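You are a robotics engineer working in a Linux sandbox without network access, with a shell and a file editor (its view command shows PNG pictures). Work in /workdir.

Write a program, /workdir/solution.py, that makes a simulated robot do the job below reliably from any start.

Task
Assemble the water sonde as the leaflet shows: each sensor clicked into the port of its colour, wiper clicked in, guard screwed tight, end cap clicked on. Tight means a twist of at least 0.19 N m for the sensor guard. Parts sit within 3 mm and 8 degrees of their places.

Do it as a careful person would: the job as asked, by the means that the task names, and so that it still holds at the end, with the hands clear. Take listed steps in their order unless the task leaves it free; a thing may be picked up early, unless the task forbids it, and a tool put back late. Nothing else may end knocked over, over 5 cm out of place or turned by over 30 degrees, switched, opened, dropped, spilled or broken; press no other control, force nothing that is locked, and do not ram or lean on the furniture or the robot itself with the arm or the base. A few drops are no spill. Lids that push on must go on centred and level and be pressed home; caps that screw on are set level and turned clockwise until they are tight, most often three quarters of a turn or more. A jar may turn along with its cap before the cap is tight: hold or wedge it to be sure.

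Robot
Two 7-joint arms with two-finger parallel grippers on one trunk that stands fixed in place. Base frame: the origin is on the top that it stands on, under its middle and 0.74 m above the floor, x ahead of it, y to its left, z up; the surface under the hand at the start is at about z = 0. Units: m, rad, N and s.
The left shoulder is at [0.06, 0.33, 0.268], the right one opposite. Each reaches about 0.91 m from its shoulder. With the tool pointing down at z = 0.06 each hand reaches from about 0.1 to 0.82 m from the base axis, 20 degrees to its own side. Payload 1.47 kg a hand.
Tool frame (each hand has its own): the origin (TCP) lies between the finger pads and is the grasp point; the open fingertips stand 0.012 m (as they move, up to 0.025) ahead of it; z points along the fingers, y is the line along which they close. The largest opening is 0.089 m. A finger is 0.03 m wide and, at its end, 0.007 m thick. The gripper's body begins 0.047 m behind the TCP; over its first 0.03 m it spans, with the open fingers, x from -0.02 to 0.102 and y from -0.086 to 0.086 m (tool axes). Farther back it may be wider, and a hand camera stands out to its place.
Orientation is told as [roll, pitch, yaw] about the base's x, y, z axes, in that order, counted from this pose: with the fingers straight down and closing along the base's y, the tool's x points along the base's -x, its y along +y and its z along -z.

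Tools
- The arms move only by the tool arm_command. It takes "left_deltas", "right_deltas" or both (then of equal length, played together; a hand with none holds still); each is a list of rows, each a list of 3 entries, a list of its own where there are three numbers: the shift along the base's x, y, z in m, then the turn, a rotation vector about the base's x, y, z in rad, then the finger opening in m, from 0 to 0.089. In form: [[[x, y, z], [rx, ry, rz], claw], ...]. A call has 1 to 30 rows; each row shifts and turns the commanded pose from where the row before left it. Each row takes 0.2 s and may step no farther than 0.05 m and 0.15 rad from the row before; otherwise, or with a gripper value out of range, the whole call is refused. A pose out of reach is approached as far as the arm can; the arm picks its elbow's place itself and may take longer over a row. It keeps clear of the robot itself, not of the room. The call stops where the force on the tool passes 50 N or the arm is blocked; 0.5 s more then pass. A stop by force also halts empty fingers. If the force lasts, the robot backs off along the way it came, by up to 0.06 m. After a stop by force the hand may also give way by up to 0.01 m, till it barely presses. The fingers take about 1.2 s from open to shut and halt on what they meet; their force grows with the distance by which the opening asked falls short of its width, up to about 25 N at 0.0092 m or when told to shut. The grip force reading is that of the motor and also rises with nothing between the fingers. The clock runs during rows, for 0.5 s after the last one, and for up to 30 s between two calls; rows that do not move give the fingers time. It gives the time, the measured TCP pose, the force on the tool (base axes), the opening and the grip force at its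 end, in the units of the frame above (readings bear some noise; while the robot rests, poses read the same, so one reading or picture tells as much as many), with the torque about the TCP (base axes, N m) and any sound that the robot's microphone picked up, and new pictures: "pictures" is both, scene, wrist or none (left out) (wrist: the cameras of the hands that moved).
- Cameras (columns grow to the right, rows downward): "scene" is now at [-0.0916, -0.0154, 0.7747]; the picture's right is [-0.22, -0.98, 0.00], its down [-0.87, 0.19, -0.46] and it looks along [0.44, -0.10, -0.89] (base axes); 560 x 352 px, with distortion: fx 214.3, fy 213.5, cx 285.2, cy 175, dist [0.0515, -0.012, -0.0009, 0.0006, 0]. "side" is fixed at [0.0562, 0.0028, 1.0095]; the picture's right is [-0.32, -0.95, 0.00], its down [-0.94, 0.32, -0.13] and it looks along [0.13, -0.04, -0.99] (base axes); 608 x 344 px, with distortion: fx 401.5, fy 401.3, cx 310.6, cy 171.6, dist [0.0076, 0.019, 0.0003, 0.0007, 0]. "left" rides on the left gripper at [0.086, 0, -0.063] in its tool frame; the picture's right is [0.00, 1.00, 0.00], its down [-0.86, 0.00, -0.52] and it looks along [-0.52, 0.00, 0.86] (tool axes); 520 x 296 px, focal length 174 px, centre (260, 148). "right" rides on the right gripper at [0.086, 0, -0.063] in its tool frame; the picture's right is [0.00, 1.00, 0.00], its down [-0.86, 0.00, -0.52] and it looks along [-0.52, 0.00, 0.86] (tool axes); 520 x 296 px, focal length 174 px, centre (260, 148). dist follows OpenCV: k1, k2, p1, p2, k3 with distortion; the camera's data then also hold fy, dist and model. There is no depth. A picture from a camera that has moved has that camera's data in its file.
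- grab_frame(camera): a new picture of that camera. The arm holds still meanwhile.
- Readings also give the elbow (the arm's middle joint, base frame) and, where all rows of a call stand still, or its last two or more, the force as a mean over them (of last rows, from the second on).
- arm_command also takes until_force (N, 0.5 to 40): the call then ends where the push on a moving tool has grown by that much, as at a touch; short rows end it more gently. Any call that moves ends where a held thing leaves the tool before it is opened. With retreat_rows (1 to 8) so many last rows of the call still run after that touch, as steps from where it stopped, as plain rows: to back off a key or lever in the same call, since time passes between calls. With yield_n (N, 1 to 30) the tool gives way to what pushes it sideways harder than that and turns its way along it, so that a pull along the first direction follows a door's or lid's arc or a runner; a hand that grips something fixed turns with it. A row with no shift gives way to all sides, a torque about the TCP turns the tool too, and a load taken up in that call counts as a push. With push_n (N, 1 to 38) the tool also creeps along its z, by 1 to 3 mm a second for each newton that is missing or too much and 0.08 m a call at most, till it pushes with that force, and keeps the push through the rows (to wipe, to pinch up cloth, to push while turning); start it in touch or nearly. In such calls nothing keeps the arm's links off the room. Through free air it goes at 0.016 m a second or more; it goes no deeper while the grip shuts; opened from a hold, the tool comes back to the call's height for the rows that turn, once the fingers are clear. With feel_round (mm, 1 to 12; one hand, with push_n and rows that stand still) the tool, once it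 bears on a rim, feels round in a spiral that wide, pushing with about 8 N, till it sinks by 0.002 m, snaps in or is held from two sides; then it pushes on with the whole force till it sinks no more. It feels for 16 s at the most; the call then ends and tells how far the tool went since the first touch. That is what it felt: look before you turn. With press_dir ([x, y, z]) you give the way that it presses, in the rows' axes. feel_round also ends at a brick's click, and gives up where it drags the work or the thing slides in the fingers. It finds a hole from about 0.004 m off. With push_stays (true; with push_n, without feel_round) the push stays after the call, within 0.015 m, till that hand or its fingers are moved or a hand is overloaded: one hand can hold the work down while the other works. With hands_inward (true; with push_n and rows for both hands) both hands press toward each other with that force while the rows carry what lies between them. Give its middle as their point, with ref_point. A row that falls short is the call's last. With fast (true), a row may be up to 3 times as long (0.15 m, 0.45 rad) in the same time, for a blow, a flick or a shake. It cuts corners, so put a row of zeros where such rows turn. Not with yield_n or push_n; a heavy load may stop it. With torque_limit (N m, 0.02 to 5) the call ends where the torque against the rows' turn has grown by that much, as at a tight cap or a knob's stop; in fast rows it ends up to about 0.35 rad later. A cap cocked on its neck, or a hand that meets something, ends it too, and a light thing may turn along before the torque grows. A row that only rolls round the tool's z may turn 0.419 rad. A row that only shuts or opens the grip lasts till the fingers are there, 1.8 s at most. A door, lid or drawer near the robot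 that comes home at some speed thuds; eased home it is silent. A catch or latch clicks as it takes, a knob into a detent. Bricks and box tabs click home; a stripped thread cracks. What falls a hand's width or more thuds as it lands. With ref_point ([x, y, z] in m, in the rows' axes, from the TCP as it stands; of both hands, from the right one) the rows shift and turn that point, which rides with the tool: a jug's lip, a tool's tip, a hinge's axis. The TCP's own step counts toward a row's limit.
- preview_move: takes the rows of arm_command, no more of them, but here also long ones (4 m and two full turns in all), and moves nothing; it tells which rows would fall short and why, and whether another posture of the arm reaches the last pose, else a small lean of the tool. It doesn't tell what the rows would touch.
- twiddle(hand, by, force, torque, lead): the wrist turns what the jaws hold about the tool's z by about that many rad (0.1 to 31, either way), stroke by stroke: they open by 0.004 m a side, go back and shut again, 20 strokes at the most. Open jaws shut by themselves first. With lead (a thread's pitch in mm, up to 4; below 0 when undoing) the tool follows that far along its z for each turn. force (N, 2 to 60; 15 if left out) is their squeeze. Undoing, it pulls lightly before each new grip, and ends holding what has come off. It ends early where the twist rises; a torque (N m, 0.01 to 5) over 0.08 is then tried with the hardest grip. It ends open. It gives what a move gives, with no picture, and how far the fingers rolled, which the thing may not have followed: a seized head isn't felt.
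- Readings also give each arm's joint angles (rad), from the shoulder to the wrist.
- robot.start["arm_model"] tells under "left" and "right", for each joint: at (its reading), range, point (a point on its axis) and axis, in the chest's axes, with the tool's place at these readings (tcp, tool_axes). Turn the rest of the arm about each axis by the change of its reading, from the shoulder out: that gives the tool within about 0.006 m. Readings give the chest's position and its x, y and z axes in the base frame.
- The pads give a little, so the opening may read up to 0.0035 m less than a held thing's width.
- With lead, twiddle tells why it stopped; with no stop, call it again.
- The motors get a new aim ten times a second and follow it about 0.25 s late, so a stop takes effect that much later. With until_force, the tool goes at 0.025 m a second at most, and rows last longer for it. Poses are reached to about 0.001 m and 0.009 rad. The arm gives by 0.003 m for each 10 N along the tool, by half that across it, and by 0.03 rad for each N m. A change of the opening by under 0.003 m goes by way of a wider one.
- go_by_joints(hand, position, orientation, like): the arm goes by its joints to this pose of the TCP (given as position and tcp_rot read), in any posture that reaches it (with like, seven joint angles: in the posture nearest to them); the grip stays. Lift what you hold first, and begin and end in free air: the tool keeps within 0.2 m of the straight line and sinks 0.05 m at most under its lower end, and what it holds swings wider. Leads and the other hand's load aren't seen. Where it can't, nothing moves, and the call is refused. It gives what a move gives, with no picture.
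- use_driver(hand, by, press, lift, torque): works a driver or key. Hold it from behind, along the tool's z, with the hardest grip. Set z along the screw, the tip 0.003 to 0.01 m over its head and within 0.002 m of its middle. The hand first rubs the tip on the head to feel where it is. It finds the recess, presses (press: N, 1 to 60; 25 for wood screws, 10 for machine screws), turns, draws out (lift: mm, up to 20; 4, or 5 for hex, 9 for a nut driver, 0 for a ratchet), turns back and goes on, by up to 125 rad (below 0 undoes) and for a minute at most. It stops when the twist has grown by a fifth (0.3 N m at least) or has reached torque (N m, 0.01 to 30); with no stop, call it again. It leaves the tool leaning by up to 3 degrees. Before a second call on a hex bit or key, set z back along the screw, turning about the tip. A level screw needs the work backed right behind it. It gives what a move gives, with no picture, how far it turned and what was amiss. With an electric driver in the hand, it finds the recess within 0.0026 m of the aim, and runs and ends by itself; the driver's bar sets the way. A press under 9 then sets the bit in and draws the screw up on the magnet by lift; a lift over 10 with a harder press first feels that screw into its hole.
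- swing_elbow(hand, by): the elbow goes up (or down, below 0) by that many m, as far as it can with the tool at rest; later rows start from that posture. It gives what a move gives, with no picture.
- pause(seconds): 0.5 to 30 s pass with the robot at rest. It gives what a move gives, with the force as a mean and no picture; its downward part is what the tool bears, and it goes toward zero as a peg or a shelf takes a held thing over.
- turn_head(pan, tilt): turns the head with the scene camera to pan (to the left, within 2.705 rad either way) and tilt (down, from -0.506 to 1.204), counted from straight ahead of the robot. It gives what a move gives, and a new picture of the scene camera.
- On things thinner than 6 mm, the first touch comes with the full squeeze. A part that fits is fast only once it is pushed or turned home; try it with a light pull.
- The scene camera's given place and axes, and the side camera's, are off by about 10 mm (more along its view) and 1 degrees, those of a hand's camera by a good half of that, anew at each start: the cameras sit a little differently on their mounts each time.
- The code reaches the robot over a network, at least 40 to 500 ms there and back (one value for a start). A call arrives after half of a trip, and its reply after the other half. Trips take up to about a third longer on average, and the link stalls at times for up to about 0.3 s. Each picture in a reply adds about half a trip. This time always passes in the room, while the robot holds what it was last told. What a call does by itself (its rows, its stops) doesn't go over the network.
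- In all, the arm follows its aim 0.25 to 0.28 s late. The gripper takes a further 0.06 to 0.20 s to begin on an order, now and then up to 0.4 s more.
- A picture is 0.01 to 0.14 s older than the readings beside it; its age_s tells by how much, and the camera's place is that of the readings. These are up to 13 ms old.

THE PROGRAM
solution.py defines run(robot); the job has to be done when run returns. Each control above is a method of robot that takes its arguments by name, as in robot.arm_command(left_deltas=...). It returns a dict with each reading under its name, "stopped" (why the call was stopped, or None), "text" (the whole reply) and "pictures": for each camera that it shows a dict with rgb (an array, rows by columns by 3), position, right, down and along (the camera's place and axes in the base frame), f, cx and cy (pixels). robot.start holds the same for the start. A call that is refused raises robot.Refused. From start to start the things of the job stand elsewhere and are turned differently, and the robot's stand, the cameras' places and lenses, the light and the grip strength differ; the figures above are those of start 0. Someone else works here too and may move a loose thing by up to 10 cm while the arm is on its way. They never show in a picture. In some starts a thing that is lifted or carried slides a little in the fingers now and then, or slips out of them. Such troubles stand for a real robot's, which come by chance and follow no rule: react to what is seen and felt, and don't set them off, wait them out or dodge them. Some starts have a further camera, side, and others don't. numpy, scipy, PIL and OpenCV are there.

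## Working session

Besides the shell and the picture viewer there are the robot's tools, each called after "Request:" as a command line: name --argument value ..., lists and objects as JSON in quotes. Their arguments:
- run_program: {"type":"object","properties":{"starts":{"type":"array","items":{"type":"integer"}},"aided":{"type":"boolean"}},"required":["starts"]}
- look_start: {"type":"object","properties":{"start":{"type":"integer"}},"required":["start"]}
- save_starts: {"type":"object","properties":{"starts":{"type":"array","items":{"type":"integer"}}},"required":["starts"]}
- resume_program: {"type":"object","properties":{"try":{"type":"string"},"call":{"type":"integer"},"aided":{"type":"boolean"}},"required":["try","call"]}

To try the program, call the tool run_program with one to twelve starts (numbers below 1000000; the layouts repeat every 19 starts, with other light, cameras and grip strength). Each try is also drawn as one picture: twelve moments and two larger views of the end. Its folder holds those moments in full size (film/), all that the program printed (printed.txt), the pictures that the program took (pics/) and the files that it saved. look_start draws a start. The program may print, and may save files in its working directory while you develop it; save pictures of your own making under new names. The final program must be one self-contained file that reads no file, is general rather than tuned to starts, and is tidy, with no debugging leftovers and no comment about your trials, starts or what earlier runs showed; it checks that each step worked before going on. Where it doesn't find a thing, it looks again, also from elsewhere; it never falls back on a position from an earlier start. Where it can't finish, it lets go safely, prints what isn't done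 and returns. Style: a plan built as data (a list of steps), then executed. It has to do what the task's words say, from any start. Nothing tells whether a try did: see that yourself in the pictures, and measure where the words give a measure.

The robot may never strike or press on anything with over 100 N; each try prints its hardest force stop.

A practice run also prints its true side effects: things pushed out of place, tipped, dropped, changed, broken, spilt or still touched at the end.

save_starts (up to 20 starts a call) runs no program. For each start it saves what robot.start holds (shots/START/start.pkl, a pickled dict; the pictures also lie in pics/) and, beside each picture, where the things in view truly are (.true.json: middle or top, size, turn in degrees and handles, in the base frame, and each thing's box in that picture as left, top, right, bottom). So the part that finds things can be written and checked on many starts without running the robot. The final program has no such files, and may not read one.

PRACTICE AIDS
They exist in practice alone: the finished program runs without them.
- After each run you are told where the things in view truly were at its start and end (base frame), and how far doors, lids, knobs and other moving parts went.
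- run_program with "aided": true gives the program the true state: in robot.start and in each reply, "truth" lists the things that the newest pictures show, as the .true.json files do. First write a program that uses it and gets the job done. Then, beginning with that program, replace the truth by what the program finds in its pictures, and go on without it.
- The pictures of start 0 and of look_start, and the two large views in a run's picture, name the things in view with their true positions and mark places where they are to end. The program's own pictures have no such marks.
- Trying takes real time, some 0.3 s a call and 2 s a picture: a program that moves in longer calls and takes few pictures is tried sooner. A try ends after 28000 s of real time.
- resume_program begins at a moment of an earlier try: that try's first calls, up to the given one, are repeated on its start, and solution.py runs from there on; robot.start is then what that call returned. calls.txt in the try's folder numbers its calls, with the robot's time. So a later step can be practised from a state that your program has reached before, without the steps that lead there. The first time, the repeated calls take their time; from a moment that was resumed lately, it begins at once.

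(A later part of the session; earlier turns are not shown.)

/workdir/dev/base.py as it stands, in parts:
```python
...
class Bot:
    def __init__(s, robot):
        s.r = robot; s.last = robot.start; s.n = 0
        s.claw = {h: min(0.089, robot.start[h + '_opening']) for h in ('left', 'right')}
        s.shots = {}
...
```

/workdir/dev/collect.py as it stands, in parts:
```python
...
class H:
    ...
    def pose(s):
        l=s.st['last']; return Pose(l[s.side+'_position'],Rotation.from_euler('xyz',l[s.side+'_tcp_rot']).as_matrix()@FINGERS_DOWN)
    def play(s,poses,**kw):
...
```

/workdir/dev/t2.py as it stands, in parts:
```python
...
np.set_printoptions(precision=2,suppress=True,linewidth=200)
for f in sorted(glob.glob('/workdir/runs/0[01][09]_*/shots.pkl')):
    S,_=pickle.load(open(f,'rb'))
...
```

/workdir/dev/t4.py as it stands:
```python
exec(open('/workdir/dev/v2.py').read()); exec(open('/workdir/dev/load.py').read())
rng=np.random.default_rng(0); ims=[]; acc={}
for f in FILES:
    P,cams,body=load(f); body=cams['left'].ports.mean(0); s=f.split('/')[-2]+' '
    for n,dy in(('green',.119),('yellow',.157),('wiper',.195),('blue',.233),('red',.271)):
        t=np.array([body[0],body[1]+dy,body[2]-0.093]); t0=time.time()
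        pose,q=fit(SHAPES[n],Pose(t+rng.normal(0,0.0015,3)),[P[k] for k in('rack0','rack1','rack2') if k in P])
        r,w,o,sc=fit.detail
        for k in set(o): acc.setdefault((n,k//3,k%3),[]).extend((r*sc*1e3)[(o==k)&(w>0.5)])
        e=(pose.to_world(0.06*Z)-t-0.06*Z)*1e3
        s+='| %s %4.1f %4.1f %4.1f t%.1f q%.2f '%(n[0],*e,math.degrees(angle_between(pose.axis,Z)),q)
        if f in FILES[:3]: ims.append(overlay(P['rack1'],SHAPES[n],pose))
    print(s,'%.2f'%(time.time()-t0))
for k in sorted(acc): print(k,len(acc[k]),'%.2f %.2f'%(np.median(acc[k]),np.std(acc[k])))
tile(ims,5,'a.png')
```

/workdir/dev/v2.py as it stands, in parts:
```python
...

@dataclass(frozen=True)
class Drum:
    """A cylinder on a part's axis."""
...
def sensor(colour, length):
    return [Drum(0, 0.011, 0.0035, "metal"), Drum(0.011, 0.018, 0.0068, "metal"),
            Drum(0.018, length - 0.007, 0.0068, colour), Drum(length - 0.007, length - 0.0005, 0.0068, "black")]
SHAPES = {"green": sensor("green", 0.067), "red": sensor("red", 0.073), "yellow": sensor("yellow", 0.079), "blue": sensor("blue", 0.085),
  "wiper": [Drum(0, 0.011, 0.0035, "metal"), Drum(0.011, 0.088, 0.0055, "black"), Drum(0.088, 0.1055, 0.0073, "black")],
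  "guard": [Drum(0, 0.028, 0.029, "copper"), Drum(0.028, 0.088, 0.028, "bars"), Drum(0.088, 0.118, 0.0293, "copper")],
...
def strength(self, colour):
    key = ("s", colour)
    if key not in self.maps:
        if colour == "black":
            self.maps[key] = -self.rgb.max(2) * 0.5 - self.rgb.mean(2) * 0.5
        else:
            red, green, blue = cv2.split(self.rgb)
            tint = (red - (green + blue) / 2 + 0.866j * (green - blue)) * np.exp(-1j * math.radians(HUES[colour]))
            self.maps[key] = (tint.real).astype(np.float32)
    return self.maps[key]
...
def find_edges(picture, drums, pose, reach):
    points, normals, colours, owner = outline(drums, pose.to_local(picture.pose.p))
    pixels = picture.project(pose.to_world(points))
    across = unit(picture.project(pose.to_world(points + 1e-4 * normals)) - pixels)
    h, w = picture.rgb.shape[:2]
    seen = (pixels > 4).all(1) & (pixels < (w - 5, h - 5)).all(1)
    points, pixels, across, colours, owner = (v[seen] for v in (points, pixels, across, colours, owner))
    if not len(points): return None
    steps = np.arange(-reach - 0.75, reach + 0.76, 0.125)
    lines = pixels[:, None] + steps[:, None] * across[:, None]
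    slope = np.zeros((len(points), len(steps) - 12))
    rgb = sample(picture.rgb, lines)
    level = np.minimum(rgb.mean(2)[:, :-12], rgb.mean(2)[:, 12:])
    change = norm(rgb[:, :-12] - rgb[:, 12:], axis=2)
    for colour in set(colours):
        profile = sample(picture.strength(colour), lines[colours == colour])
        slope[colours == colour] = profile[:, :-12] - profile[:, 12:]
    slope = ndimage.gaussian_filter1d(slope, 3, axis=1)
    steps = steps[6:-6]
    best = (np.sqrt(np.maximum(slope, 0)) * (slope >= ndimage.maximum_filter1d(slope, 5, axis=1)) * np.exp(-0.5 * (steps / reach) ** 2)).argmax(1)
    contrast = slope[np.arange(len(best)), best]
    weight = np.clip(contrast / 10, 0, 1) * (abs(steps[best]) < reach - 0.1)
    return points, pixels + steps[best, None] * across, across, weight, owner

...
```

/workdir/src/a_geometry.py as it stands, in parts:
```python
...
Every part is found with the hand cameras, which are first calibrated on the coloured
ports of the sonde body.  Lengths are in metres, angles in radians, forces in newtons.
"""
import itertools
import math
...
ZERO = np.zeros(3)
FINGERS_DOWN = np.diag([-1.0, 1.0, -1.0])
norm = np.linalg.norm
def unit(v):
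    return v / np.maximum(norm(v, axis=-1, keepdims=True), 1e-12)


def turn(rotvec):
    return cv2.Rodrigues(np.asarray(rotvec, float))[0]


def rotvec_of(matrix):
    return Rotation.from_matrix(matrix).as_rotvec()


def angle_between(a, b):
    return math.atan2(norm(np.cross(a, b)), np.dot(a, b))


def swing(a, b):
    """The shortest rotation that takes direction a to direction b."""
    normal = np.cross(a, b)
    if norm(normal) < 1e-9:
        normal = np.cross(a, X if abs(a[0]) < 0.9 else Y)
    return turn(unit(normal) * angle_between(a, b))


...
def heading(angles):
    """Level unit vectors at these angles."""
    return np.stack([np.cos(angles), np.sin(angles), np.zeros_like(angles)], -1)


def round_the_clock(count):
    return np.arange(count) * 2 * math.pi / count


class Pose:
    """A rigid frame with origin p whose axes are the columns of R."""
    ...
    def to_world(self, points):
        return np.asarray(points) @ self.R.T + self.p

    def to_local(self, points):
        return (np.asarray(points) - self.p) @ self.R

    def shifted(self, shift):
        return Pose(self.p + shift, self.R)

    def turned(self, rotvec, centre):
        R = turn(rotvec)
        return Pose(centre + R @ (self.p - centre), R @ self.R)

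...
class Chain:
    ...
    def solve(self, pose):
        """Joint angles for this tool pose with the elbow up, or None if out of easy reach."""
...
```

View /workdir/view/a.png

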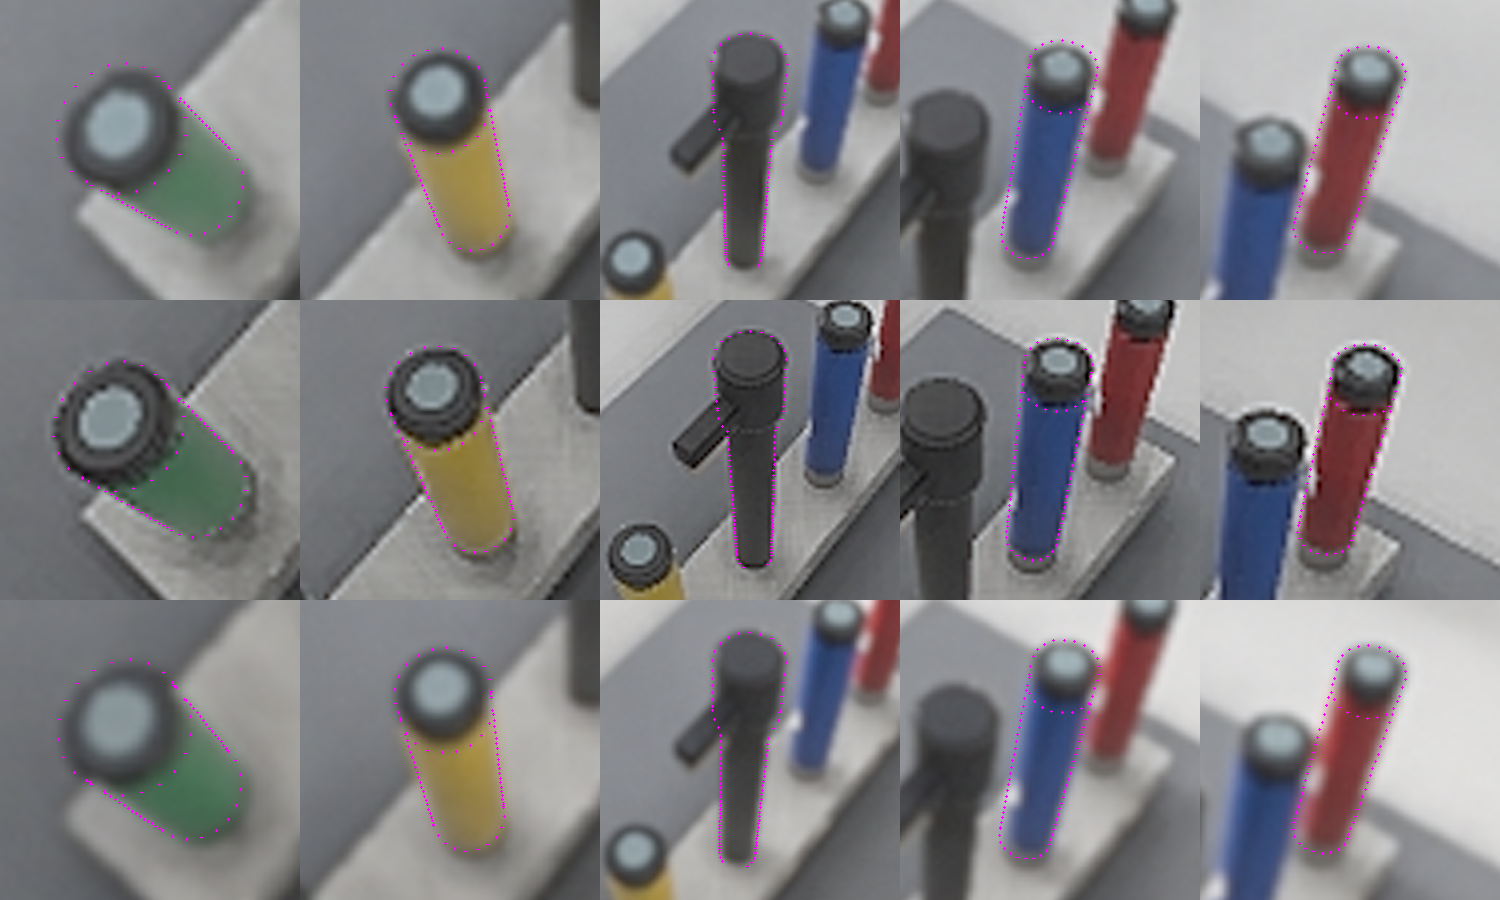

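```bash
cd /workdir && python - <<'E'
s=open('dev/v2.py').read()
s=s.replace('''Drum(0.018, length - 0.007, 0.0068, colour), Drum(length - 0.007, length - 0.0005, 0.0068, "black")]''','''Drum(0.018, length - 0.007, 0.0068, colour), Drum(length - 0.007, length - 0.0015, 0.0068, "black"), Drum(length-0.0005, length, 0.0037, "pale")]''')
s=s.replace('''        if colour == "black":
            self.maps[key] = -self.rgb.max(2) * 0.5 - self.rgb.mean(2) * 0.5''','''        if colour in ("black", "pale"):
            self.maps[key] = (-self.rgb.max(2) * 0.5 - self.rgb.mean(2) * 0.5) * (1 if colour == "black" else -1)''')
s=s.replace('''    slope = ndimage.gaussian_filter1d(slope, 3, axis=1)
''','''    slope = ndimage.gaussian_filter1d(np.maximum(slope, 0) ** G * (change / 1.73) ** (1 - G), 3, axis=1)
''')
s=s.replace('Drum(0.011, 0.088, 0.0055, "black"), Drum(0.088, 0.1055, 0.0073, "black")','Drum(0.011, 0.089, 0.0055, "black"), Drum(0.089, 0.1048, 0.0072, "black")')
s=s.replace("@dataclass(frozen","import os; G=float(os.environ.get('G',0.3))\n@dataclass(frozen")
open('dev/v2.py','w').write(s)
E
sed -i 's/for k in sorted(acc): print(k,len(acc\[k\]),/for k in sorted(acc): print(*k,len(acc[k]),/; s/np.std(acc\[k\])))$/np.std(acc[k])),end=" | ")/' dev/t4.py; G=0.3 python dev/t4.py; echo;  G=0.6 python dev/t4.py | head -9
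```

```text
009_start3 | g -0.4 -0.3 -0.1 t1.1 q0.79 | y -0.5 -0.0 -0.2 t0.4 q0.83 | w -0.1  0.0 -0.2 t0.2 q0.89 | b -0.2  0.3  0.2 t0.4 q0.84 | r -0.2  0.2  0.3 t0.8 q0.82  0.05
010_start0 | g  0.3 -0.2  0.6 t0.2 q0.81 | y  0.1 -0.1  0.5 t0.2 q0.84 | w  0.2 -0.2  0.4 t0.1 q0.90 | b -0.1 -0.1  0.7 t0.2 q0.87 | r -0.2 -0.1  0.7 t0.3 q0.87  0.05
010_start10 | g -0.2 -0.2  0.2 t1.1 q0.74 | y -0.4 -0.2 -0.1 t0.5 q0.80 | w -0.0 -0.3 -0.8 t0.1 q0.84 | b -0.5 -0.0 -0.6 t0.7 q0.77 | r -0.6  0.3 -1.0 t1.4 q0.80  0.05
010_start11 | g -0.7 -0.1  0.0 t0.5 q0.79 | y -0.7  0.0  0.1 t0.4 q0.85 | w -0.3  0.0 -0.5 t0.2 q0.89 | b -0.2  0.1  0.2 t0.1 q0.83 | r -0.3 -0.0  0.3 t0.2 q0.83  0.04
010_start26 | g -0.6 -0.4 -0.2 t1.4 q0.78 | y -0.8 -0.2 -0.6 t0.6 q0.79 | w -0.3 -0.1 -0.9 t0.1 q0.91 | b -0.4  0.3 -0.2 t0.4 q0.83 | r -0.5  0.2 -0.3 t0.6 q0.81  0.04
010_start33 | g  0.2 -0.1  0.5 t0.1 q0.80 | y -0.0 -0.2  0.2 t0.1 q0.86 | w  0.1 -0.3 -0.2 t0.1 q0.89 | b -0.3 -0.2 -0.0 t0.2 q0.85 | r -0.5  0.1 -0.3 t0.4 q0.85  0.04
010_start4 | g -0.3  0.1 -0.1 t1.2 q0.79 | y -0.3  0.2 -0.1 t0.2 q0.83 | w -0.0  0.2 -0.5 t0.1 q0.88 | b -0.0  0.3  0.1 t0.2 q0.86 | r -0.0  0.1  0.4 t0.2 q0.85  0.04
010_start8 | g -0.2  0.0  0.6 t1.5 q0.76 | y -0.4  0.1  0.4 t0.9 q0.77 | w  0.3 -0.1  0.4 t0.4 q0.84 | b -0.2  0.2  0.2 t0.3 q0.79 | r -0.2  0.0  0.3 t0.2 q0.81  0.04
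010_start9 | g -0.4 -0.1 -0.1 t0.8 q0.83 | y -0.6  0.2 -0.3 t0.2 q0.85 | w -0.2  0.3 -0.3 t0.1 q0.90 | b -0.2  0.5  0.0 t0.2 q0.85 | r -0.2  0.4  0.0 t0.4 q0.85  0.05
blue 2 0 278 0.15 0.77 | blue 2 1 215 -0.68 0.42 | blue 2 2 1238 0.23 0.43 | blue 3 0 59 0.26 0.39 | blue 3 1 318 0.09 0.26 | blue 3 2 108 0.11 0.25 | blue 4 0 325 0.12 0.19 | blue 4 1 338 0.23 0.26 | green 2 0 274 0.18 0.85 | green 2 1 230 -0.59 0.38 | green 2 2 841 0.12 0.60 | green 3 0 55 0.38 0.58 | green 3 1 270 0.11 0.43 | green 3 2 47 0.14 0.41 | green 4 0 327 0.13 0.18 | green 4 1 342 0.27 0.22 | red 2 0 281 0.16 0.77 | red 2 1 222 -0.68 0.45 | red 2 2 964 0.15 0.44 | red 3 0 59 0.27 0.27 | red 3 1 312 0.02 0.24 | red 3 2 108 0.05 0.23 | red 4 0 324 0.18 0.22 | red 4 1 342 0.36 0.33 | wiper 1 0 185 -0.00 0.28 | wiper 1 2 1488 0.00 0.29 | wiper 2 0 139 0.22 0.31 | wiper 2 1 286 0.02 0.30 | wiper 2 2 286 0.13 0.34 | yellow 2 0 278 0.13 0.59 | yellow 2 1 217 -0.67 0.38 | yellow 2 2 1110 -0.13 0.50 | yellow 3 0 58 0.44 0.42 | yellow 3 1 305 0.10 0.43 | yellow 3 2 91 0.10 0.59 | yellow 4 0 328 0.12 0.17 | yellow 4 1 340 0.23 0.21 | 
009_start3 | g -0.5 -0.3 -0.1 t1.0 q0.79 | y -0.5 -0.0 -0.2 t0.5 q0.84 | w -0.1  0.0 -0.2 t0.2 q0.89 | b -0.3  0.3  0.2 t0.5 q0.85 | r -0.1  0.2  0.4 t0.8 q0.82  0.05
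010_start0 | g  0.2 -0.2  0.5 t0.3 q0.83 | y  0.1 -0.2  0.6 t0.2 q0.86 | w  0.2 -0.2  0.4 t0.1 q0.90 | b -0.1 -0.1  0.8 t0.2 q0.87 | r -0.2 -0.1  0.7 t0.3 q0.87  0.04
010_start10 | g -0.1 -0.2  0.4 t1.1 q0.76 | y -0.3 -0.2 -0.0 t0.6 q0.80 | w -0.0 -0.3 -0.8 t0.1 q0.84 | b -0.6 -0.0 -0.6 t0.9 q0.78 | r -0.6  0.3 -1.0 t1.2 q0.80  0.05
010_start11 | g -0.6 -0.1  0.1 t0.5 q0.79 | y -0.6  0.0  0.2 t0.4 q0.84 | w -0.3  0.0 -0.5 t0.2 q0.89 | b -0.3  0.0  0.2 t0.2 q0.83 | r -0.4 -0.0  0.3 t0.3 q0.83  0.04
010_start26 | g -0.6 -0.4 -0.2 t1.4 q0.78 | y -0.7 -0.2 -0.6 t0.6 q0.80 | w -0.3 -0.1 -0.9 t0.1 q0.91 | b -0.4  0.3 -0.1 t0.4 q0.84 | r -0.5  0.3 -0.3 t0.6 q0.81  0.04
010_start33 | g  0.3 -0.1  0.7 t0.1 q0.80 | y  0.0 -0.2  0.3 t0.1 q0.86 | w  0.1 -0.3 -0.2 t0.1 q0.89 | b -0.3 -0.2  0.0 t0.1 q0.86 | r -0.5  0.1 -0.1 t0.6 q0.85  0.04
010_start4 | g -0.2  0.1  0.2 t0.8 q0.79 | y -0.3  0.2  0.0 t0.2 q0.83 | w -0.0  0.2 -0.5 t0.1 q0.88 | b -0.0  0.3  0.2 t0.3 q0.85 | r  0.0  0.1  0.4 t0.4 q0.84  0.04
010_start8 | g -0.2  0.1  0.6 t1.3 q0.75 | y -0.3  0.1  0.5 t0.8 q0.79 | w  0.3 -0.1  0.4 t0.4 q0.84 | b -0.2  0.2  0.3 t0.3 q0.80 | r -0.3  0.0  0.3 t0.4 q0.79  0.04
010_start9 | g -0.4 -0.1 -0.1 t0.7 q0.83 | y -0.6  0.2 -0.2 t0.1 q0.86 | w -0.2  0.3 -0.4 t0.1 q0.90 | b -0.3  0.5  0.1 t0.2 q0.86 | r -0.2  0.4  0.2 t0.1 q0.85  0.04
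```

```bash
cd /workdir && cat > src/b_parts.py <<'E'


# ---------------------------------------------------------------------------- the kit

HUES = {"red": 0, "copper": 21, "yellow": 50, "green": 138, "blue": 226}  # degrees
SENSOR_LENGTHS = {"green": 0.067, "red": 0.073, "yellow": 0.079, "blue": 0.085}
BOARD_HEIGHT = 0.010
FACE_HEIGHT = 0.108  # of the face that holds the ports
PORT_CIRCLE = 0.0165
PORT_RING = (0.0049, 0.0078)
STUB = 0.011  # so deep a sensor or the wiper sits in its port or in the rack
THREAD_START = 0.008  # so far under the face the guard's foot meets the thread
THREAD_PITCH = 0.002
THREAD_TURNS = 2
GUARD_LENGTH = 0.118
CAP_PLUG = 0.006


@dataclass(frozen=True)
class Drum:
    """A cylinder between two heights on the z axis."""

    low: float
    high: float
    radius: float
    colour: str = "any"


BODY = [Drum(-0.098, -0.082, 0.070), Drum(-0.082, -0.060, 0.036), Drum(-0.060, 0.0, 0.0295)]


@dataclass
class Solid:
    """Drums on a common axis, at some pose."""

    pose: Pose
    drums: list

    def sizes(self):
        return np.array([(d.low, d.high, d.radius) for d in self.drums]).T[:, :, None]

    def distance(self, points):
        """How far outside the solid each point lies."""
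        local = self.pose.to_local(points)
        low, high, radius = self.sizes()
        beside = norm(local[:, :2], axis=1) - radius
        beyond = np.maximum(low - local[:, 2], local[:, 2] - high)
        outside = np.hypot(np.maximum(beside, 0), np.maximum(beyond, 0))
        return (outside + np.minimum(np.maximum(beside, beyond), 0)).min(0)

    def rims(self):
        """Points round both ends of every drum."""
        spokes = heading(round_the_clock(16))
        return self.pose.to_world(np.vstack(
            [spokes * d.radius + height * Z for d in self.drums for height in (d.low, d.high)]))

    def first_hit(self, eye, points):
        """For rays from the eye through the points: the first drum met (or -1) and its distance."""
        rays, eye = unit(points - eye) @ self.pose.R + 1e-12, self.pose.to_local(eye)
        low, high, radius = self.sizes()
        a, b = (rays[:, :2] ** 2).sum(1), rays[:, :2] @ eye[:2]
        square = b * b - a * (eye[:2] @ eye[:2] - radius ** 2)
        root = np.sqrt(np.maximum(square, 0))
        ends = (low - eye[2]) / rays[:, 2], (high - eye[2]) / rays[:, 2]
        enter = np.maximum((-b - root) / a, np.minimum(*ends))
        leave = np.minimum((-b + root) / a, np.maximum(*ends))
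        depth = np.where((square > 0) & (0 < enter) & (enter < leave), enter, np.inf)
        return np.where(np.isfinite(depth.min(0)), depth.argmin(0), -1), depth.min(0)

    def outline(self, eye):
        """The colour borders that the eye sees: points, outward normals and the colour inside."""
        local_eye = self.pose.to_local(eye)
        bearing, distance = math.atan2(local_eye[1], local_eye[0]), norm(local_eye[:2])
        points, tangents, owners = [], [], []
        for index, drum in enumerate(self.drums):
            spokes = heading(round_the_clock(max(16, round(drum.radius * 2000))))
            curves = [(spokes * drum.radius + height * Z, np.cross(Z, spokes))
                      for height in (drum.low, drum.high)]
            if distance > 1.1 * drum.radius:
                line = np.arange(drum.low + 0.002, drum.high - 0.001, 0.0025)[:, None] * Z
                flanks = heading(bearing + np.array([-1, 1]) * math.acos(drum.radius / distance))
                curves += [(line + flank * drum.radius, 0 * line + Z) for flank in flanks]
            for curve, tangent in curves:
                points.append(curve)
                tangents.append(tangent)
                owners += [index] * len(curve)
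        points = self.pose.to_world(np.vstack(points))
        normals = unit(np.cross(points - eye, np.vstack(tangents) @ self.pose.R.T))
        behind, ahead = (self.first_hit(eye, points + shift * normals)[0] for shift in (-1e-4, 1e-4))
        reverse = behind != owners
        normals[reverse] *= -1
        inside, outside = np.where(reverse, ahead, behind), np.where(reverse, behind, ahead)
        colours = np.array([d.colour for d in self.drums] + ["none"])
        inner, outer = colours[inside], colours[outside]
        distinct = (outer == "none") | ((inner != "black") & (outer != "bars") & (inner != outer))
        keep = (inside == owners) & (inner != "any") & (inner != "bars") & distinct
        return points[keep], normals[keep], inner[keep]


@dataclass(eq=False)
class Part:
    """A loose part.  Its frame has the origin at the foot and z toward the top."""

    name: str
    colour: str
    drums: list
    width: float  # where it is gripped
    bite: float  # how far down from the top the fingertips reach
    gap: float  # air wanted between the part and each open finger
    push: float  # force with which it is put in its place
    arm: Solid = None  # a piece that stands out along the part's x
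    pose: Pose = None  # where it was last seen
    seat: Pose = None  # where it is to be put
    holder: Pose = None  # where it stood in the rack

    @property
    def length(self):
        return self.drums[-1].high

    @property
    def radius(self):
        return max(d.radius for d in self.drums)

    def middle(self, pose):
        return pose.to_world(self.length / 2 * Z)

    def solids(self, pose):
        trunk = [Solid(pose, self.drums)]
        return trunk + [Solid(pose @ self.arm.pose, self.arm.drums)] if self.arm else trunk


def make_parts():
    """The loose parts by name."""
    stub = Drum(0.0, STUB, 0.0035)
    parts = [Part(f"{colour} sensor", colour,
                  [stub, Drum(STUB, 0.018, 0.0068), Drum(0.018, top - 0.006, 0.0068, colour),
                   Drum(top - 0.006, top - 0.0015, 0.0068, "black"),
                   Drum(top - 0.0005, top, 0.0035, "pale")],
                  width=0.014, bite=0.016, gap=0.008, push=10)
             for colour, top in SENSOR_LENGTHS.items()]
    parts += [
        Part("wiper", "black",
             [stub, Drum(STUB, 0.089, 0.0055, "black"), Drum(0.089, 0.105, 0.0072, "black")],
             width=0.015, bite=0.016, gap=0.008, push=10,
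             arm=Solid(Pose(0.096 * Z, swing(Z, X)), [Drum(0.005, 0.0225, 0.0028, "black")])),
        Part("guard", "copper",
             [Drum(0.0, 0.028, 0.029, "copper"), Drum(0.028, 0.088, 0.028, "bars"),
              Drum(0.088, GUARD_LENGTH, 0.0293, "copper")],
             width=0.059, bite=0.033, gap=0.013, push=5),
        Part("end cap", "black",
             [Drum(0.0, CAP_PLUG, 0.0255, "black"), Drum(CAP_PLUG, 0.0115, 0.0293, "black"),
              Drum(0.0115, 0.0275, 0.0108, "black")],
             width=0.022, bite=0.0125, gap=0.010, push=22)]
    return {part.name: part for part in parts}


# ---------------------------------------------------------------------------- the gripper

WIDE_OPEN = 0.089
LENS = np.array([0.086, 0.0, -0.063])  # the hand camera's place in the tool frame


def fingertip(opening):
    """How far the fingertips stand ahead of the TCP; they swing on links as they open."""
    return math.sqrt(0.055 ** 2 - (opening / 2 - 0.009) ** 2) - 0.030


def gripper_boxes(opening):
    """Boxes that hold the fingers, the housing and the camera, as ranges along the tool's axes."""
    tip, pad = fingertip(opening), opening / 2
    finger = [(0.015, 0.0075, tip - 0.012, tip), (0.016, 0.012, tip - 0.036, tip - 0.012),
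              (0.016, 0.024, tip - 0.048, tip - 0.036), (0.019, 0.042, -0.077, tip - 0.048)]
    boxes = [((-half, half), (side * pad, side * (pad + thickness)), (back, front))
             for half, thickness, back, front in finger for side in (-1, 1)]
    return boxes + [((-0.02, 0.02), (-0.03, 0.03), (-0.077, -0.047)),
                    ((0.06, 0.104), (-0.047, 0.047), (-0.077, -0.047)),
                    ((-0.04, 0.104), (-0.06, 0.06), (-0.16, -0.077))]


@functools.cache
def gripper_points(opening):
    """Points all over the gripper's surface, in the tool frame."""
    points = []
    for box in gripper_boxes(opening):
        step = 0.003 if box[2][1] > -0.015 else 0.009
        counts = [math.ceil(abs(b - a) / step) + 1 for a, b in box]
        grid = np.stack(np.meshgrid(*(np.linspace(a, b, n) for (a, b), n in zip(box, counts)),
                                    indexing="ij"), -1)
        surface = np.ones(counts, bool)
        surface[1:-1, 1:-1, 1:-1] = False
        points.append(grid[surface])
    return np.vstack(points)
E
sed -i 's/^import itertools$/import functools\nimport itertools/' src/a_geometry.py
cat > src/c_vision.py <<'E'


# ---------------------------------------------------------------------------- seeing

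class Picture:
    """A hand camera's picture.  Its pose follows that hand's calibration."""

    def __init__(self, data, hand, grippers):
        axes = np.column_stack([data["right"], data["down"], data["along"]])
        self.stated = Pose(data["position"], turn(rotvec_of(axes)))
        self.hand = hand
        self.grippers = grippers  # pose and opening of each
        self.focus = data["f"]
        self.centre = np.array([data["cx"], data["cy"]]) - 0.5
        rgb = data["rgb"].astype(np.float32) + 6
        self.rgb = rgb / np.median((rgb / rgb.mean(2, keepdims=True))[::4, ::4], (0, 1))
        red, green, blue = cv2.split(self.rgb)
        self.tint = red - (green + blue) / 2 + 0.866j * (green - blue)
        self.brightness = (self.rgb.max(2) + self.rgb.mean(2)) / 2
        self.maps = {}

    @property
    def pose(self):
        return self.stated.shifted(self.hand.bias) @ self.hand.camera_error

    def project(self, points):
        local = self.pose.to_local(points)
        return self.centre + self.focus * local[..., :2] / np.maximum(local[..., 2:], 1e-3)

    @functools.cached_property
    def open_view(self):
        """1 for the pixels that no gripper hides, else 0."""
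        mask = np.pad(np.ones_like(self.brightness[3:-3, 3:-3]), 3)
        for tool, opening in self.grippers:
            for box in gripper_boxes(opening):
                corners = tool.to_world(list(itertools.product(*box)))
                if self.pose.to_local(corners)[:, 2].min() > 0.01:
                    hull = cv2.convexHull(self.project(corners).round().astype(np.int32))
                    cv2.fillConvexPoly(mask, hull, 0)
        return cv2.erode(mask, np.ones((5, 5)))

    def strength(self, colour):
        """An image that rises in step with the amount of this colour."""
        if colour not in self.maps:
            if colour in HUES:
                amount = (self.tint * np.exp(-1j * math.radians(HUES[colour]))).real
            else:
                amount = self.brightness if colour == "pale" else -self.brightness
            self.maps[colour] = amount.astype(np.float32)
        return self.maps[colour]

    def evidence(self, colour):
        """How surely each pixel has this colour, from 0 to 1."""
        if colour == "black":
            shade = np.log(cv2.GaussianBlur(self.brightness, (0, 0), 0.8))
            surroundings = cv2.morphologyEx(shade, cv2.MORPH_CLOSE, np.ones((61, 61)))
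            return np.clip((surroundings - shade - 0.05) / 0.35, 0, 1)
        tint = self.tint * np.exp(-1j * math.radians(HUES[colour])) / (self.rgb.max(2) + 12)
        stray = np.maximum(abs(tint.imag) - 0.03, 0)
        return np.clip((tint.real - 3.5 * stray) / 0.4, 0, 1).astype(np.float32)


def sample(image, pixels):
    pixels = np.clip(pixels, -9, 9999).astype(np.float32)
    values = cv2.remap(image, pixels[..., 0], pixels[..., 1], cv2.INTER_LINEAR)
    return values.reshape(pixels.shape[:-1] + image.shape[2:])


def level_grid(centre, reach, step):
    xs, ys = (np.arange(-round(r / step), round(r / step) + 1) * step
              for r in np.broadcast_to(reach, 2))
    return centre + xs[:, None, None] * X + ys[None, :, None] * Y


def band(inner, outer, reach, step):
    radius = norm(level_grid(ZERO, reach, step), axis=-1)
    return np.clip(np.minimum(radius - inner, outer - radius) / step + 0.5, 0, 1)


def contrast_map(image, inside, around):
    """At each place, the image's mean under one mask less its mean under the other."""
    return cv2.filter2D(image, -1, inside / inside.sum() - around / around.sum())


def peak(values):
    return np.unravel_index(values.argmax(), values.shape)


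def see_ports(picture, near, reach):
    """Where the four coloured rings appear on the level plane through near, or None."""
    def ring_map(colour, grid, step):
        ring = band(*PORT_RING, 0.011, step)
        top_view = sample(picture.evidence(colour), picture.project(grid))
        return contrast_map(top_view, ring, band(-1, 0.0105, 0.011, step) - ring)

    coarse = level_grid(near, reach, 0.001)
    maps = {colour: ring_map(colour, coarse, 0.001) for colour in SENSOR_LENGTHS}
    circle = np.uint8(band(PORT_CIRCLE - 0.002, PORT_CIRCLE + 0.002, 0.02, 0.001) > 0.5)
    weakest = ndimage.gaussian_filter(np.min([cv2.dilate(m, circle) for m in maps.values()], 0), 1)
    if weakest.max() < 0.04:
        return None
    on_circle = abs(norm(coarse - coarse[peak(weakest)], axis=-1) - PORT_CIRCLE) < 0.005
    rings = []
    for colour, response in maps.items():
        fine = level_grid(coarse[peak(response * on_circle)], 0.0125, 0.0001)
        rings.append(fine[peak(ring_map(colour, fine, 0.0001))])
    return np.array(rings)


def calibrate(hand, sightings):
    """Sets the hand's camera error from pairs of a picture and the rings seen in it.

    Returns the places of the ports and the typical miss in pixels.
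    """
    seen = [(picture, picture.project(rings)) for picture, rings in sightings]

    def ports(values):
        return np.column_stack([values[6:14].reshape(4, 2), np.full(4, values[14])])

    def misses(values):
        hand.camera_error = Pose(values[:3], turn(values[3:6]))
        return np.concatenate([(p.project(ports(values)) - pixels).ravel() for p, pixels in seen])

    def weighed(values):
        return np.r_[misses(values) / 0.3, values[:3] / 0.01, values[3:6] / 0.02]

    guess = np.median([rings for _, rings in sightings], 0)
    best = least_squares(weighed, np.r_[np.zeros(6), guess[:, :2].ravel(), guess[0, 2]],
                         loss="soft_l1", x_scale=0.001).x
    return ports(best), np.percentile(abs(misses(best)), 75)


@dataclass
class Edges:
    """Points of a part's outline in one picture, and the borders found near them."""

    picture: Picture
    points: np.ndarray
    across: np.ndarray  # unit normals in the picture
    offsets: np.ndarray  # pixels along these to the border
    weights: np.ndarray  # how clear the border is, from 0 to 1


def find_edges(picture, solid, screens, reach):
    """Looks for the solid's outline within reach of where it should be; screens may hide it."""
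    eye = picture.pose.p
    points, normals, colours = solid.outline(eye)
    if not len(points):
        return None
    distances = norm(points - eye, axis=1)
    seen = sample(picture.open_view, picture.project(points)) > 0.5
    for screen in screens:
        seen &= screen.first_hit(eye, points)[1] > distances - 0.001
    if not seen.any():
        return None
    points, normals, colours = points[seen], normals[seen], colours[seen]
    pixels = picture.project(points)
    across = unit(picture.project(points + 1e-4 * normals) - pixels)

    reach = max(2.0, reach * picture.focus / distances.mean())
    step = reach / 24
    half = max(3, round(0.75 / step))
    steps = np.arange(-24 - half, 25 + half) * step
    lines = pixels[:, None] + steps[:, None] * across[:, None]

    def fall(image, lines):
        profile = sample(image, lines)
        return profile[:, :-2 * half] - profile[:, 2 * half:]

    slope = norm(fall(picture.rgb, lines), axis=2) / math.sqrt(3)
    for colour in set(colours):
        rows = colours == colour
        slope[rows] *= np.maximum(fall(picture.strength(colour), lines[rows]), 0)
    slope = ndimage.gaussian_filter1d(np.sqrt(slope), half / 2, axis=1)
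    slope *= slope >= ndimage.maximum_filter1d(slope, 5, axis=1)
    slope *= sample(picture.open_view, lines[:, half:-half]) > 0.5
    slope[:, [0, -1]] = 0
    steps = steps[half:-half]
    best = (slope * np.exp(-(steps / reach) ** 2)).argmax(1)
    contrast = slope[np.arange(len(best)), best]
    return Edges(picture, points, across, steps[best], np.clip((contrast - 2) / 8, 0, 1))


def fit(part, pose, pictures, screens, slides=np.eye(3), turns=np.eye(3), leeway=0.01):
    """Moves the part, along and about the given axes, till its outline matches the pictures.

    Returns the pose and the share of the outline that the pictures bear out.
    """
    lever = 0.04
    total = np.zeros(len(slides) + len(turns))
    widest = min(leeway * 1.5, 0.004 + 0.35 * part.radius)
    for reach in widest * np.array([1, 0.7, 0.5, 0.3, 0.15, 0, 0]):
        solids = part.solids(pose)
        found = [find_edges(picture, solid, screens + [s for s in solids if s is not solid], reach)
                 for picture in pictures for solid in solids]
        found = [edges for edges in found if edges]
        if sum(len(edges.points) for edges in found) < 20:
            return pose, 0.0
        centre, slopes, scales = part.middle(pose), [], []
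        for e in found:
            motions = [*slides, *(np.cross(axis, e.points - centre) / lever for axis in turns)]
            flows = [e.picture.project(e.points + 1e-4 * m) - e.picture.project(e.points)
                     for m in motions]
            slopes.append((np.array(flows) * e.across).sum(2).T / 1e-4)
            scales.append(reach * e.picture.focus / norm(e.points - e.picture.pose.p, axis=1))
        slopes, scales = np.vstack(slopes), np.maximum(np.concatenate(scales), 2.0)
        misses = offsets = np.concatenate([e.offsets for e in found])
        weights = np.concatenate([e.weights for e in found])
        for strictness in (1, 2, 4, 4):
            weighed = slopes.T * weights / (1 + (misses * strictness / scales) ** 2) ** 2
            move = np.linalg.solve(weighed @ slopes + np.eye(len(total)) / leeway ** 2,
                                   weighed @ offsets - total / leeway ** 2)
            misses = offsets - slopes @ move
        total += move
        pose = pose.turned(move[len(slides):] @ turns / lever, centre)
        pose = pose.shifted(move[:len(slides)] @ slides)
    return pose, np.mean(weights * np.exp(-misses ** 2))


def resting_poses(part):
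    """The ways in which the part may stand or lie, with its middle over the origin."""
    yield Pose(BOARD_HEIGHT * Z)
    if part.length > 2 * part.radius:
        for axis in heading(round_the_clock(36)[:18]):
            yield Pose((BOARD_HEIGHT / 2 + part.radius) * Z - part.length / 2 * axis, swing(Z, axis))


def likely_poses(part, pictures, near, reach, count):
    """Rough poses at which the pictures show the part's colour in about its shape."""
    step = 0.002
    grid = level_grid(near * (X + Y), reach, step)
    evidence = [p.evidence(part.colour) * p.open_view for p in pictures]
    painted = [d for d in part.drums if d.colour in (part.colour, "bars")]

    @functools.cache
    def top_view(height):
        pixels = [p.project(grid + height * Z) for p in pictures]
        votes = sum(sample(image, at) for image, at in zip(evidence, pixels))
        return votes / (0.3 + sum(sample(p.open_view, at) for p, at in zip(pictures, pixels)))

    standing, lying = [], []
    patch = level_grid(ZERO, part.length / 2 + part.radius + 0.01, step)
    for pose in resting_poses(part):
        along = np.linspace(painted[0].low, painted[-1].high, 7)[1::2, None] * Z
        maps = []
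        for height in set(pose.to_world(along)[:, 2].round(3)):
            outside = Solid(pose, painted).distance(patch.reshape(-1, 3) + height * Z)
            outside = outside.reshape(patch.shape[:2])
            maps.append(contrast_map(top_view(height), outside < 0, abs(outside - 0.008) < 0.005))
        score = np.mean(maps, 0)
        tops = (score >= ndimage.maximum_filter(score, 15)) & (score > 0.1)
        (standing if pose.axis[2] > 0.5 else lying).extend(
            (value, pose.shifted(place)) for value, place in zip(score[tops], grid[tops]))
    for poses in (standing, lying):
        kept = []
        for _, pose in sorted(poses, key=lambda entry: -entry[0]):
            if len(kept) < count and all(norm(part.middle(pose) - other) > 0.02 for other in kept):
                kept.append(part.middle(pose))
                yield pose
E
cat > dev/load.py <<'E'
import pickle,glob,time,os,types
from PIL import Image, ImageDraw
for _f in sorted(glob.glob('/workdir/src/*.py')): exec(compile(open(_f).read(),_f,'exec'))
np.set_printoptions(precision=2,suppress=True,linewidth=200)
FILES=sorted(glob.glob('/workdir/runs/0[01][09]_*/shots.pkl'))
def tool_of(st,side): return Pose(st[side+'_position'],Rotation.from_euler('xyz',st[side+'_tcp_rot']).as_matrix()@FINGERS_DOWN)
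def load(f):
    S,_=pickle.load(open(f,'rb'))
    body=np.array([*S['scene']['truth']['sonde body']['centre'][:2],0.108])
    cams={s:types.SimpleNamespace(bias=ZERO,camera_error=Pose()) for s in('left','right')}; P={}
    for n,d in S.items():
        if d['cam']!='scene':
            P[n]=Picture(d,cams[d['cam']],[(tool_of(d['state'],s),d['state'][s+'_opening']) for s in cams]); P[n].raw=d
    out=pickle.load(open(f.replace('shots','cal'),'rb'))
    for s in cams: cams[s].camera_error=Pose(*out[s][:2]); cams[s].ports=out[s][2]; cams[s].bias=body-out[s][2].mean(0)
    return P,cams,body
def tile(ims,cols,out):
    w=max(i.width for i in ims);h=max(i.height for i in ims)
    W=Image.new('RGB',(w*cols,h*((len(ims)+cols-1)//cols)))
    for j,im in enumerate(ims): W.paste(im,(w*(j%cols),h*(j//cols)))
    W.save('/workdir/view/'+out)
def overlay(p, solids, size=300, half=None, text=''):
    px=np.vstack([p.project(s.outline(p.pose.p)[0]) for s in solids]); c=(px.min(0)+px.max(0))/2
    half=half or (px.max(0)-px.min(0)).max()/2+10; s=size/(2*half)
    M=np.array([[s,0,size/2-s*c[0]],[0,s,size/2-s*c[1]]])
    rgb=p.rgb.copy(); rgb[...,2]+=40*(1-p.open_view)
    im=cv2.warpAffine(rgb,M,(size,size),flags=cv2.INTER_CUBIC)
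    im=(255*np.clip(im/255,0,1)**0.7).astype(np.uint8)
    for q in (px-c)*s+size/2: cv2.circle(im,tuple(int(round(a)) for a in q),1,(255,0,255),-1)
    im=Image.fromarray(im).rotate(180); ImageDraw.Draw(im).text((3,3),text,fill=(255,0,0)); return im
E
cat > dev/t5.py <<'E'
exec(open('/workdir/dev/load.py').read())
parts=make_parts(); ims=[]
NAMES={'green sensor':'salinity sensor','red sensor':'acidity sensor','wiper':'wiper','guard':'sensor guard','end cap':'end cap'}
for f in FILES:
    P,cams,body=load(f)
    for n,views in(('guard','survey'),('guard','guard'),('end cap','survey'),('end cap','cap'),('end cap','capnear'),('wiper','survey'),('green sensor','survey')):
        ps=[p for k,p in P.items() if k.rstrip('012').split('_')[0]==views]
        if not ps: continue
        T=ps[-1].raw['truth'][NAMES[n]]; ps=[p for p in ps if p.raw['truth'][NAMES[n]]['centre']==T['centre']]
        part=parts[n]; t0=time.time(); c=np.array(T['centre'])
        area=(np.array([0.3,0,0]),(0.28,0.7)) if views=='survey' else (c,0.13)
        hy=list(likely_poses(part,ps,*area,4)); t1=time.time()
        res=sorted([(*fit(part,h,ps,[Solid(Pose(body),BODY)]),i) for i,h in enumerate(hy)],key=lambda r:-r[1])
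        print(f.split('/')[-2][9:],n[:5],views,len(ps),'tilt',T['tilt'],' ; '.join('#%d q%.2f %s t%.1f'%(i,q,((part.middle(p)-c)*1e3).round(1 if j==0 else 0),math.degrees(angle_between(p.axis,Z))) for j,(p,q,i) in enumerate(res[:2])),'%.1f+%.1fs'%(t1-t0,time.time()-t1))
E
python dev/t5.py | tr -s ' '
```

```text
3 guard survey 2 tilt 90 #3 q0.89 [-1. -0.1 -1.4] t90.5 ; #4 q0.41 [-23. 2. -1.] t89.8 0.6+0.4s
3 guard guard 3 tilt 90 #2 q0.87 [-0.1 0.3 -0.3] t90.0 ; #4 q0.34 [-32. 3. -1.] t89.3 0.2+0.3s
3 end c survey 2 tilt 0 #1 q0.76 [-0.1 -0.5 -1.1] t4.3 ; #0 q0.27 [-375. 276. 5.] t1.8 0.1+0.1s
3 end c cap 3 tilt 0 #0 q0.82 [ 0.8 -0.4 -1.4] t2.6 ; #2 q0.21 [ 85. -99. -11.] t9.2 0.0+0.1s
3 end c capnear 3 tilt 0 #0 q0.79 [ 0.2 -0.3 -1.3] t1.3 ; #2 q0.19 [-137. -98. -9.] t13.8 0.0+0.1s
3 wiper survey 2 tilt 0 #4 q0.48 [ 18.5 37.9 -59.7] t82.0 ; #1 q0.47 [ -5. 101. -6.] t5.2 0.5+0.3s
3 green survey 2 tilt 0 #0 q0.83 [-0.7 0.9 -0.7] t1.3 ; #1 q0.37 [-16. 30. -37.] t91.0 0.5+0.2s
0 guard survey 2 tilt 0 #1 q0.91 [1.5 0.4 0.2] t0.4 ; #0 q0.53 [ 7. 13. 4.] t14.0 0.4+0.2s
0 guard guard 3 tilt 0 #0 q0.69 [ 0.1 0.1 -0.3] t0.3 ; #1 q0.20 [-38. 3. -44.] t85.6 0.1+0.3s
0 end c survey 2 tilt 0 #2 q0.36 [ 6.8 582.2 -0.1] t18.9 ; #0 q0.26 [248. 1. -2.] t6.8 0.1+0.1s
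0 end c cap 3 tilt 0 #0 q0.77 [-0.1 -0.4 -1.5] t1.5 ; #2 q0.27 [-81. 16. -1.] t32.7 0.0+0.2s
0 end c capnear 1 tilt 0 #3 q0.79 [ 0.2 4.5 -2.3] t1.0 ; #2 q0.66 [-0. -3. -2.] t3.7 0.0+0.1s
0 wiper survey 2 tilt 0 #6 q0.52 [ 22.7 39.8 -55. ] t86.3 ; #7 q0.38 [-57. 503. -54.] t91.4 0.4+0.3s
0 green survey 2 tilt 0 #0 q0.89 [ 0.7 -0.1 0.1] t0.8 ; #1 q0.40 [-21. 26. -36.] t96.5 0.4+0.1s
10 guard survey 2 tilt 90 #4 q0.44 [ -2.1 -21.5 -2.9] t92.1 ; #3 q0.43 [ 1. 15. -0.] t97.6 0.4+0.2s
10 guard guard 3 tilt 90 #2 q0.81 [-0.1 0.5 -0.6] t90.2 ; #3 q0.41 [-0. 15. -8.] t100.2 0.1+0.3s
10 end c survey 2 tilt 0 #0 q0.64 [-0.2 -2.1 -5.7] t3.2 ; #1 q0.58 [ -66. -247. -3.] t22.9 0.1+0.1s
10 end c cap 3 tilt 0 #0 q0.72 [ 1. -0.3 -0.9] t2.0 ; #1 q0.21 [ -83. -146. -18.] t1.7 0.0+0.2s
10 end c capnear 3 tilt 0 #0 q0.69 [-0. -0.1 -1.4] t1.1 ; #2 q0.17 [ -39. -105. 10.] t16.1 0.0+0.2s
10 wiper survey 2 tilt 0 #2 q0.42 [ -8. 112.5 -8.9] t3.4 ; #5 q0.41 [ 21. 42. -55.] t88.0 0.4+0.4s
10 green survey 2 tilt 0 #0 q0.74 [ 0.4 0.8 -0.1] t1.9 ; #1 q0.40 [-11. 21. -38.] t87.6 0.4+0.1s
11 guard survey 2 tilt 0 #0 q0.86 [0.9 1.3 1.2] t0.3 ; #2 q0.27 [-20. -27. -42.] t75.1 0.4+0.1s
11 guard guard 3 tilt 0 #0 q0.82 [ 0.3 0.2 -0.3] t0.3 ; #1 q0.22 [-31. -18. -38.] t91.3 0.1+0.2s
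11 end c survey 2 tilt 18 #1 q0.80 [2.3 1.9 1.3] t21.6 ; #3 q0.37 [ -4. 603. 10.] t15.2 0.1+0.1s
11 end c cap 3 tilt 18 #0 q0.88 [-0.2 -0.1 -1.1] t20.3 ; #2 q0.31 [-93. 46. 13.] t40.2 0.0+0.1s
11 end c capnear 3 tilt 18 #0 q0.68 [ 0.1 0.1 -1.3] t18.1 ; #3 q0.31 [-93. 48. -0.] t18.0 0.0+0.2s
11 wiper survey 2 tilt 0 #4 q0.53 [ 19.9 39.8 -56.5] t87.7 ; #7 q0.52 [ 20. -44. -58.] t92.3 0.5+0.4s
11 green survey 2 tilt 0 #0 q0.86 [-0.3 0.8 0.4] t1.2 ; #2 q0.39 [-30. -28. -43.] t90.7 0.5+0.1s
26 guard survey 2 tilt 0 #0 q0.85 [-0.1 -0.4 -0.7] t0.4 ; #2 q0.31 [ -9. -31. -32.] t89.1 0.5+0.2s
26 guard guard 3 tilt 0 #0 q0.77 [ 0.5 -0.2 -0.3] t0.6 ; #1 q0.17 [-28. -23. -38.] t91.3 0.1+0.3s
26 end c survey 2 tilt 0 #3 q0.88 [-0.2 -0.6 -1.4] t3.7 ; #0 q0.35 [336. 386. -11.] t16.1 0.1+0.1s
26 end c cap 3 tilt 0 #0 q0.83 [-0. -0.6 -1.1] t2.0 ; #3 q0.20 [-59. -90. -7.] t32.6 0.0+0.2s
26 end c capnear 3 tilt 0 #0 q0.72 [ 0. -0.5 -1.1] t1.4 ; #3 q0.19 [-54. -81. -2.] t22.2 0.0+0.2s
26 wiper survey 2 tilt 0 #3 q0.57 [232.3 -16.3 -9.9] t6.5 ; #6 q0.43 [ 20. 33. -58.] t86.9 0.5+0.3s
26 green survey 2 tilt 0 #0 q0.76 [-0.4 1.1 -0.6] t1.7 ; #1 q0.38 [-23. 39. -37.] t87.0 0.5+0.2s
33 guard survey 2 tilt 0 #0 q0.88 [1. 1.1 1.5] t0.7 ; #2 q0.42 [-16. -35. -59.] t68.9 0.5+0.2s
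33 guard guard 3 tilt 0 #0 q0.79 [ 0.1 0.2 -0.4] t0.1 ; #3 q0.20 [-20. -28. -47.] t102.5 0.1+0.3s
33 end c survey 2 tilt 19 #0 q0.90 [ 0.4 -0.4 -0. ] t20.0 ; #1 q0.41 [ 130. -145. 1.] t25.5 0.1+0.1s
33 end c cap 3 tilt 19 #1 q0.25 [ 36.4 -98.3 -13.3] t15.8 ; #0 q0.21 [21. -5. -5.] t6.9 0.0+0.2s
33 end c capnear 3 tilt 19 #0 q0.63 [-1.1 -0.2 -0.9] t21.1 ; #2 q0.27 [-63. -57. 5.] t28.9 0.0+0.2s
33 wiper survey 2 tilt 0 #1 q0.55 [ 36. -486.8 -9.3] t5.7 ; #0 q0.39 [ 66. -498. -5.] t10.5 0.5+0.3s
33 green survey 2 tilt 0 #0 q0.84 [-0.8 -1.1 -0.1] t1.2 ; #2 q0.41 [-24. -21. -37.] t90.5 0.5+0.1s
4 guard survey 2 tilt 0 #0 q0.92 [ 0.1 0. -1.3] t0.4 ; #4 q0.41 [-21. 33. -33.] t100.0 0.4+0.2s
4 guard guard 3 tilt 0 #0 q0.73 [-0.1 -0. -0.8] t0.3 ; #4 q0.20 [-37. -8. -48.] t98.6 0.1+0.2s
4 end c survey 2 tilt 18 #1 q0.88 [ 0.1 -0.5 -2.1] t20.4 ; #0 q0.48 [257. 297. -0.] t5.4 0.1+0.1s
4 end c cap 3 tilt 18 #0 q0.86 [ 0.4 0.4 -1.8] t19.2 ; #1 q0.34 [-103. -45. 14.] t45.1 0.0+0.2s
4 end c capnear 3 tilt 18 #0 q0.68 [ 0.2 -0.1 -1. ] t19.6 ; #1 q0.37 [-97. -44. 3.] t23.5 0.0+0.1s
4 wiper survey 2 tilt 0 #3 q0.56 [ 231.4 -423.6 -4.5] t4.8 ; #0 q0.52 [239. -37. -9.] t1.2 0.4+0.2s
4 green survey 2 tilt 0 #0 q0.79 [-0. 0.2 -0.5] t0.7 ; #1 q0.34 [-29. 57. -37.] t97.0 0.4+0.1s
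8 guard survey 2 tilt 0 #0 q0.89 [-0.2 0.3 -1.3] t0.2 ; #1 q0.35 [-15. 27. -11.] t12.9 0.5+0.3s
8 guard guard 3 tilt 0 #0 q0.73 [-0. -0.2 -0.6] t0.2 ; #4 q0.19 [-32. -20. -46.] t99.2 0.1+0.3s
8 end c survey 2 tilt 0 #0 q0.72 [-0. -0.6 -1. ] t4.3 ; #1 q0.32 [-123. 464. -2.] t12.1 0.1+0.1s
8 end c cap 3 tilt 0 #0 q0.80 [ 0.4 0.1 -0.9] t1.7 ; #2 q0.20 [ 85. -102. -9.] t5.1 0.0+0.2s
8 end c capnear 3 tilt 0 #1 q0.26 [-16.2 -16.1 -11.6] t30.5 ; #2 q0.17 [103. 14. -5.] t13.7 0.0+0.2s
8 wiper survey 2 tilt 0 #4 q0.56 [ 21.1 33.9 -44.5] t104.5 ; #1 q0.54 [ 6. 78. -16.] t2.4 0.4+0.4s
8 green survey 2 tilt 0 #0 q0.75 [-0.8 0.8 -0.5] t1.2 ; #1 q0.35 [-18. 48. -36.] t86.9 0.5+0.2s
9 guard survey 2 tilt 0 #0 q0.88 [ 0.3 -0. 0.3] t0.4 ; #3 q0.26 [ 13. 33. -35.] t100.2 0.5+0.3s
9 guard guard 3 tilt 0 #0 q0.75 [-0. 0.1 -0.6] t0.3 ; #1 q0.18 [-33. -11. -37.] t93.3 0.1+0.3s
9 end c survey 2 tilt 21 #0 q0.89 [ 0.4 -0.4 -0.3] t22.5 ; #2 q0.45 [-129. 151. 7.] t8.4 0.1+0.1s
9 end c cap 3 tilt 21 #0 q0.88 [-0. -0.2 -0.5] t23.3 ; #3 q0.33 [-94. -82. 8.] t47.5 0.0+0.2s
9 end c capnear 3 tilt 21 #0 q0.68 [-0.5 -0.6 -0.8] t23.1 ; #3 q0.35 [-74. -86. 5.] t28.6 0.0+0.2s
9 wiper survey 2 tilt 0 #2 q0.60 [13.3 71.5 -4.8] t1.4 ; #4 q0.52 [ 18. 39. -63.] t80.9 0.5+0.4s
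9 green survey 2 tilt 0 #0 q0.86 [-0.1 -0.2 -0.2] t0.6 ; #1 q0.39 [-18. 47. -37.] t84.1 0.5+0.2s
```

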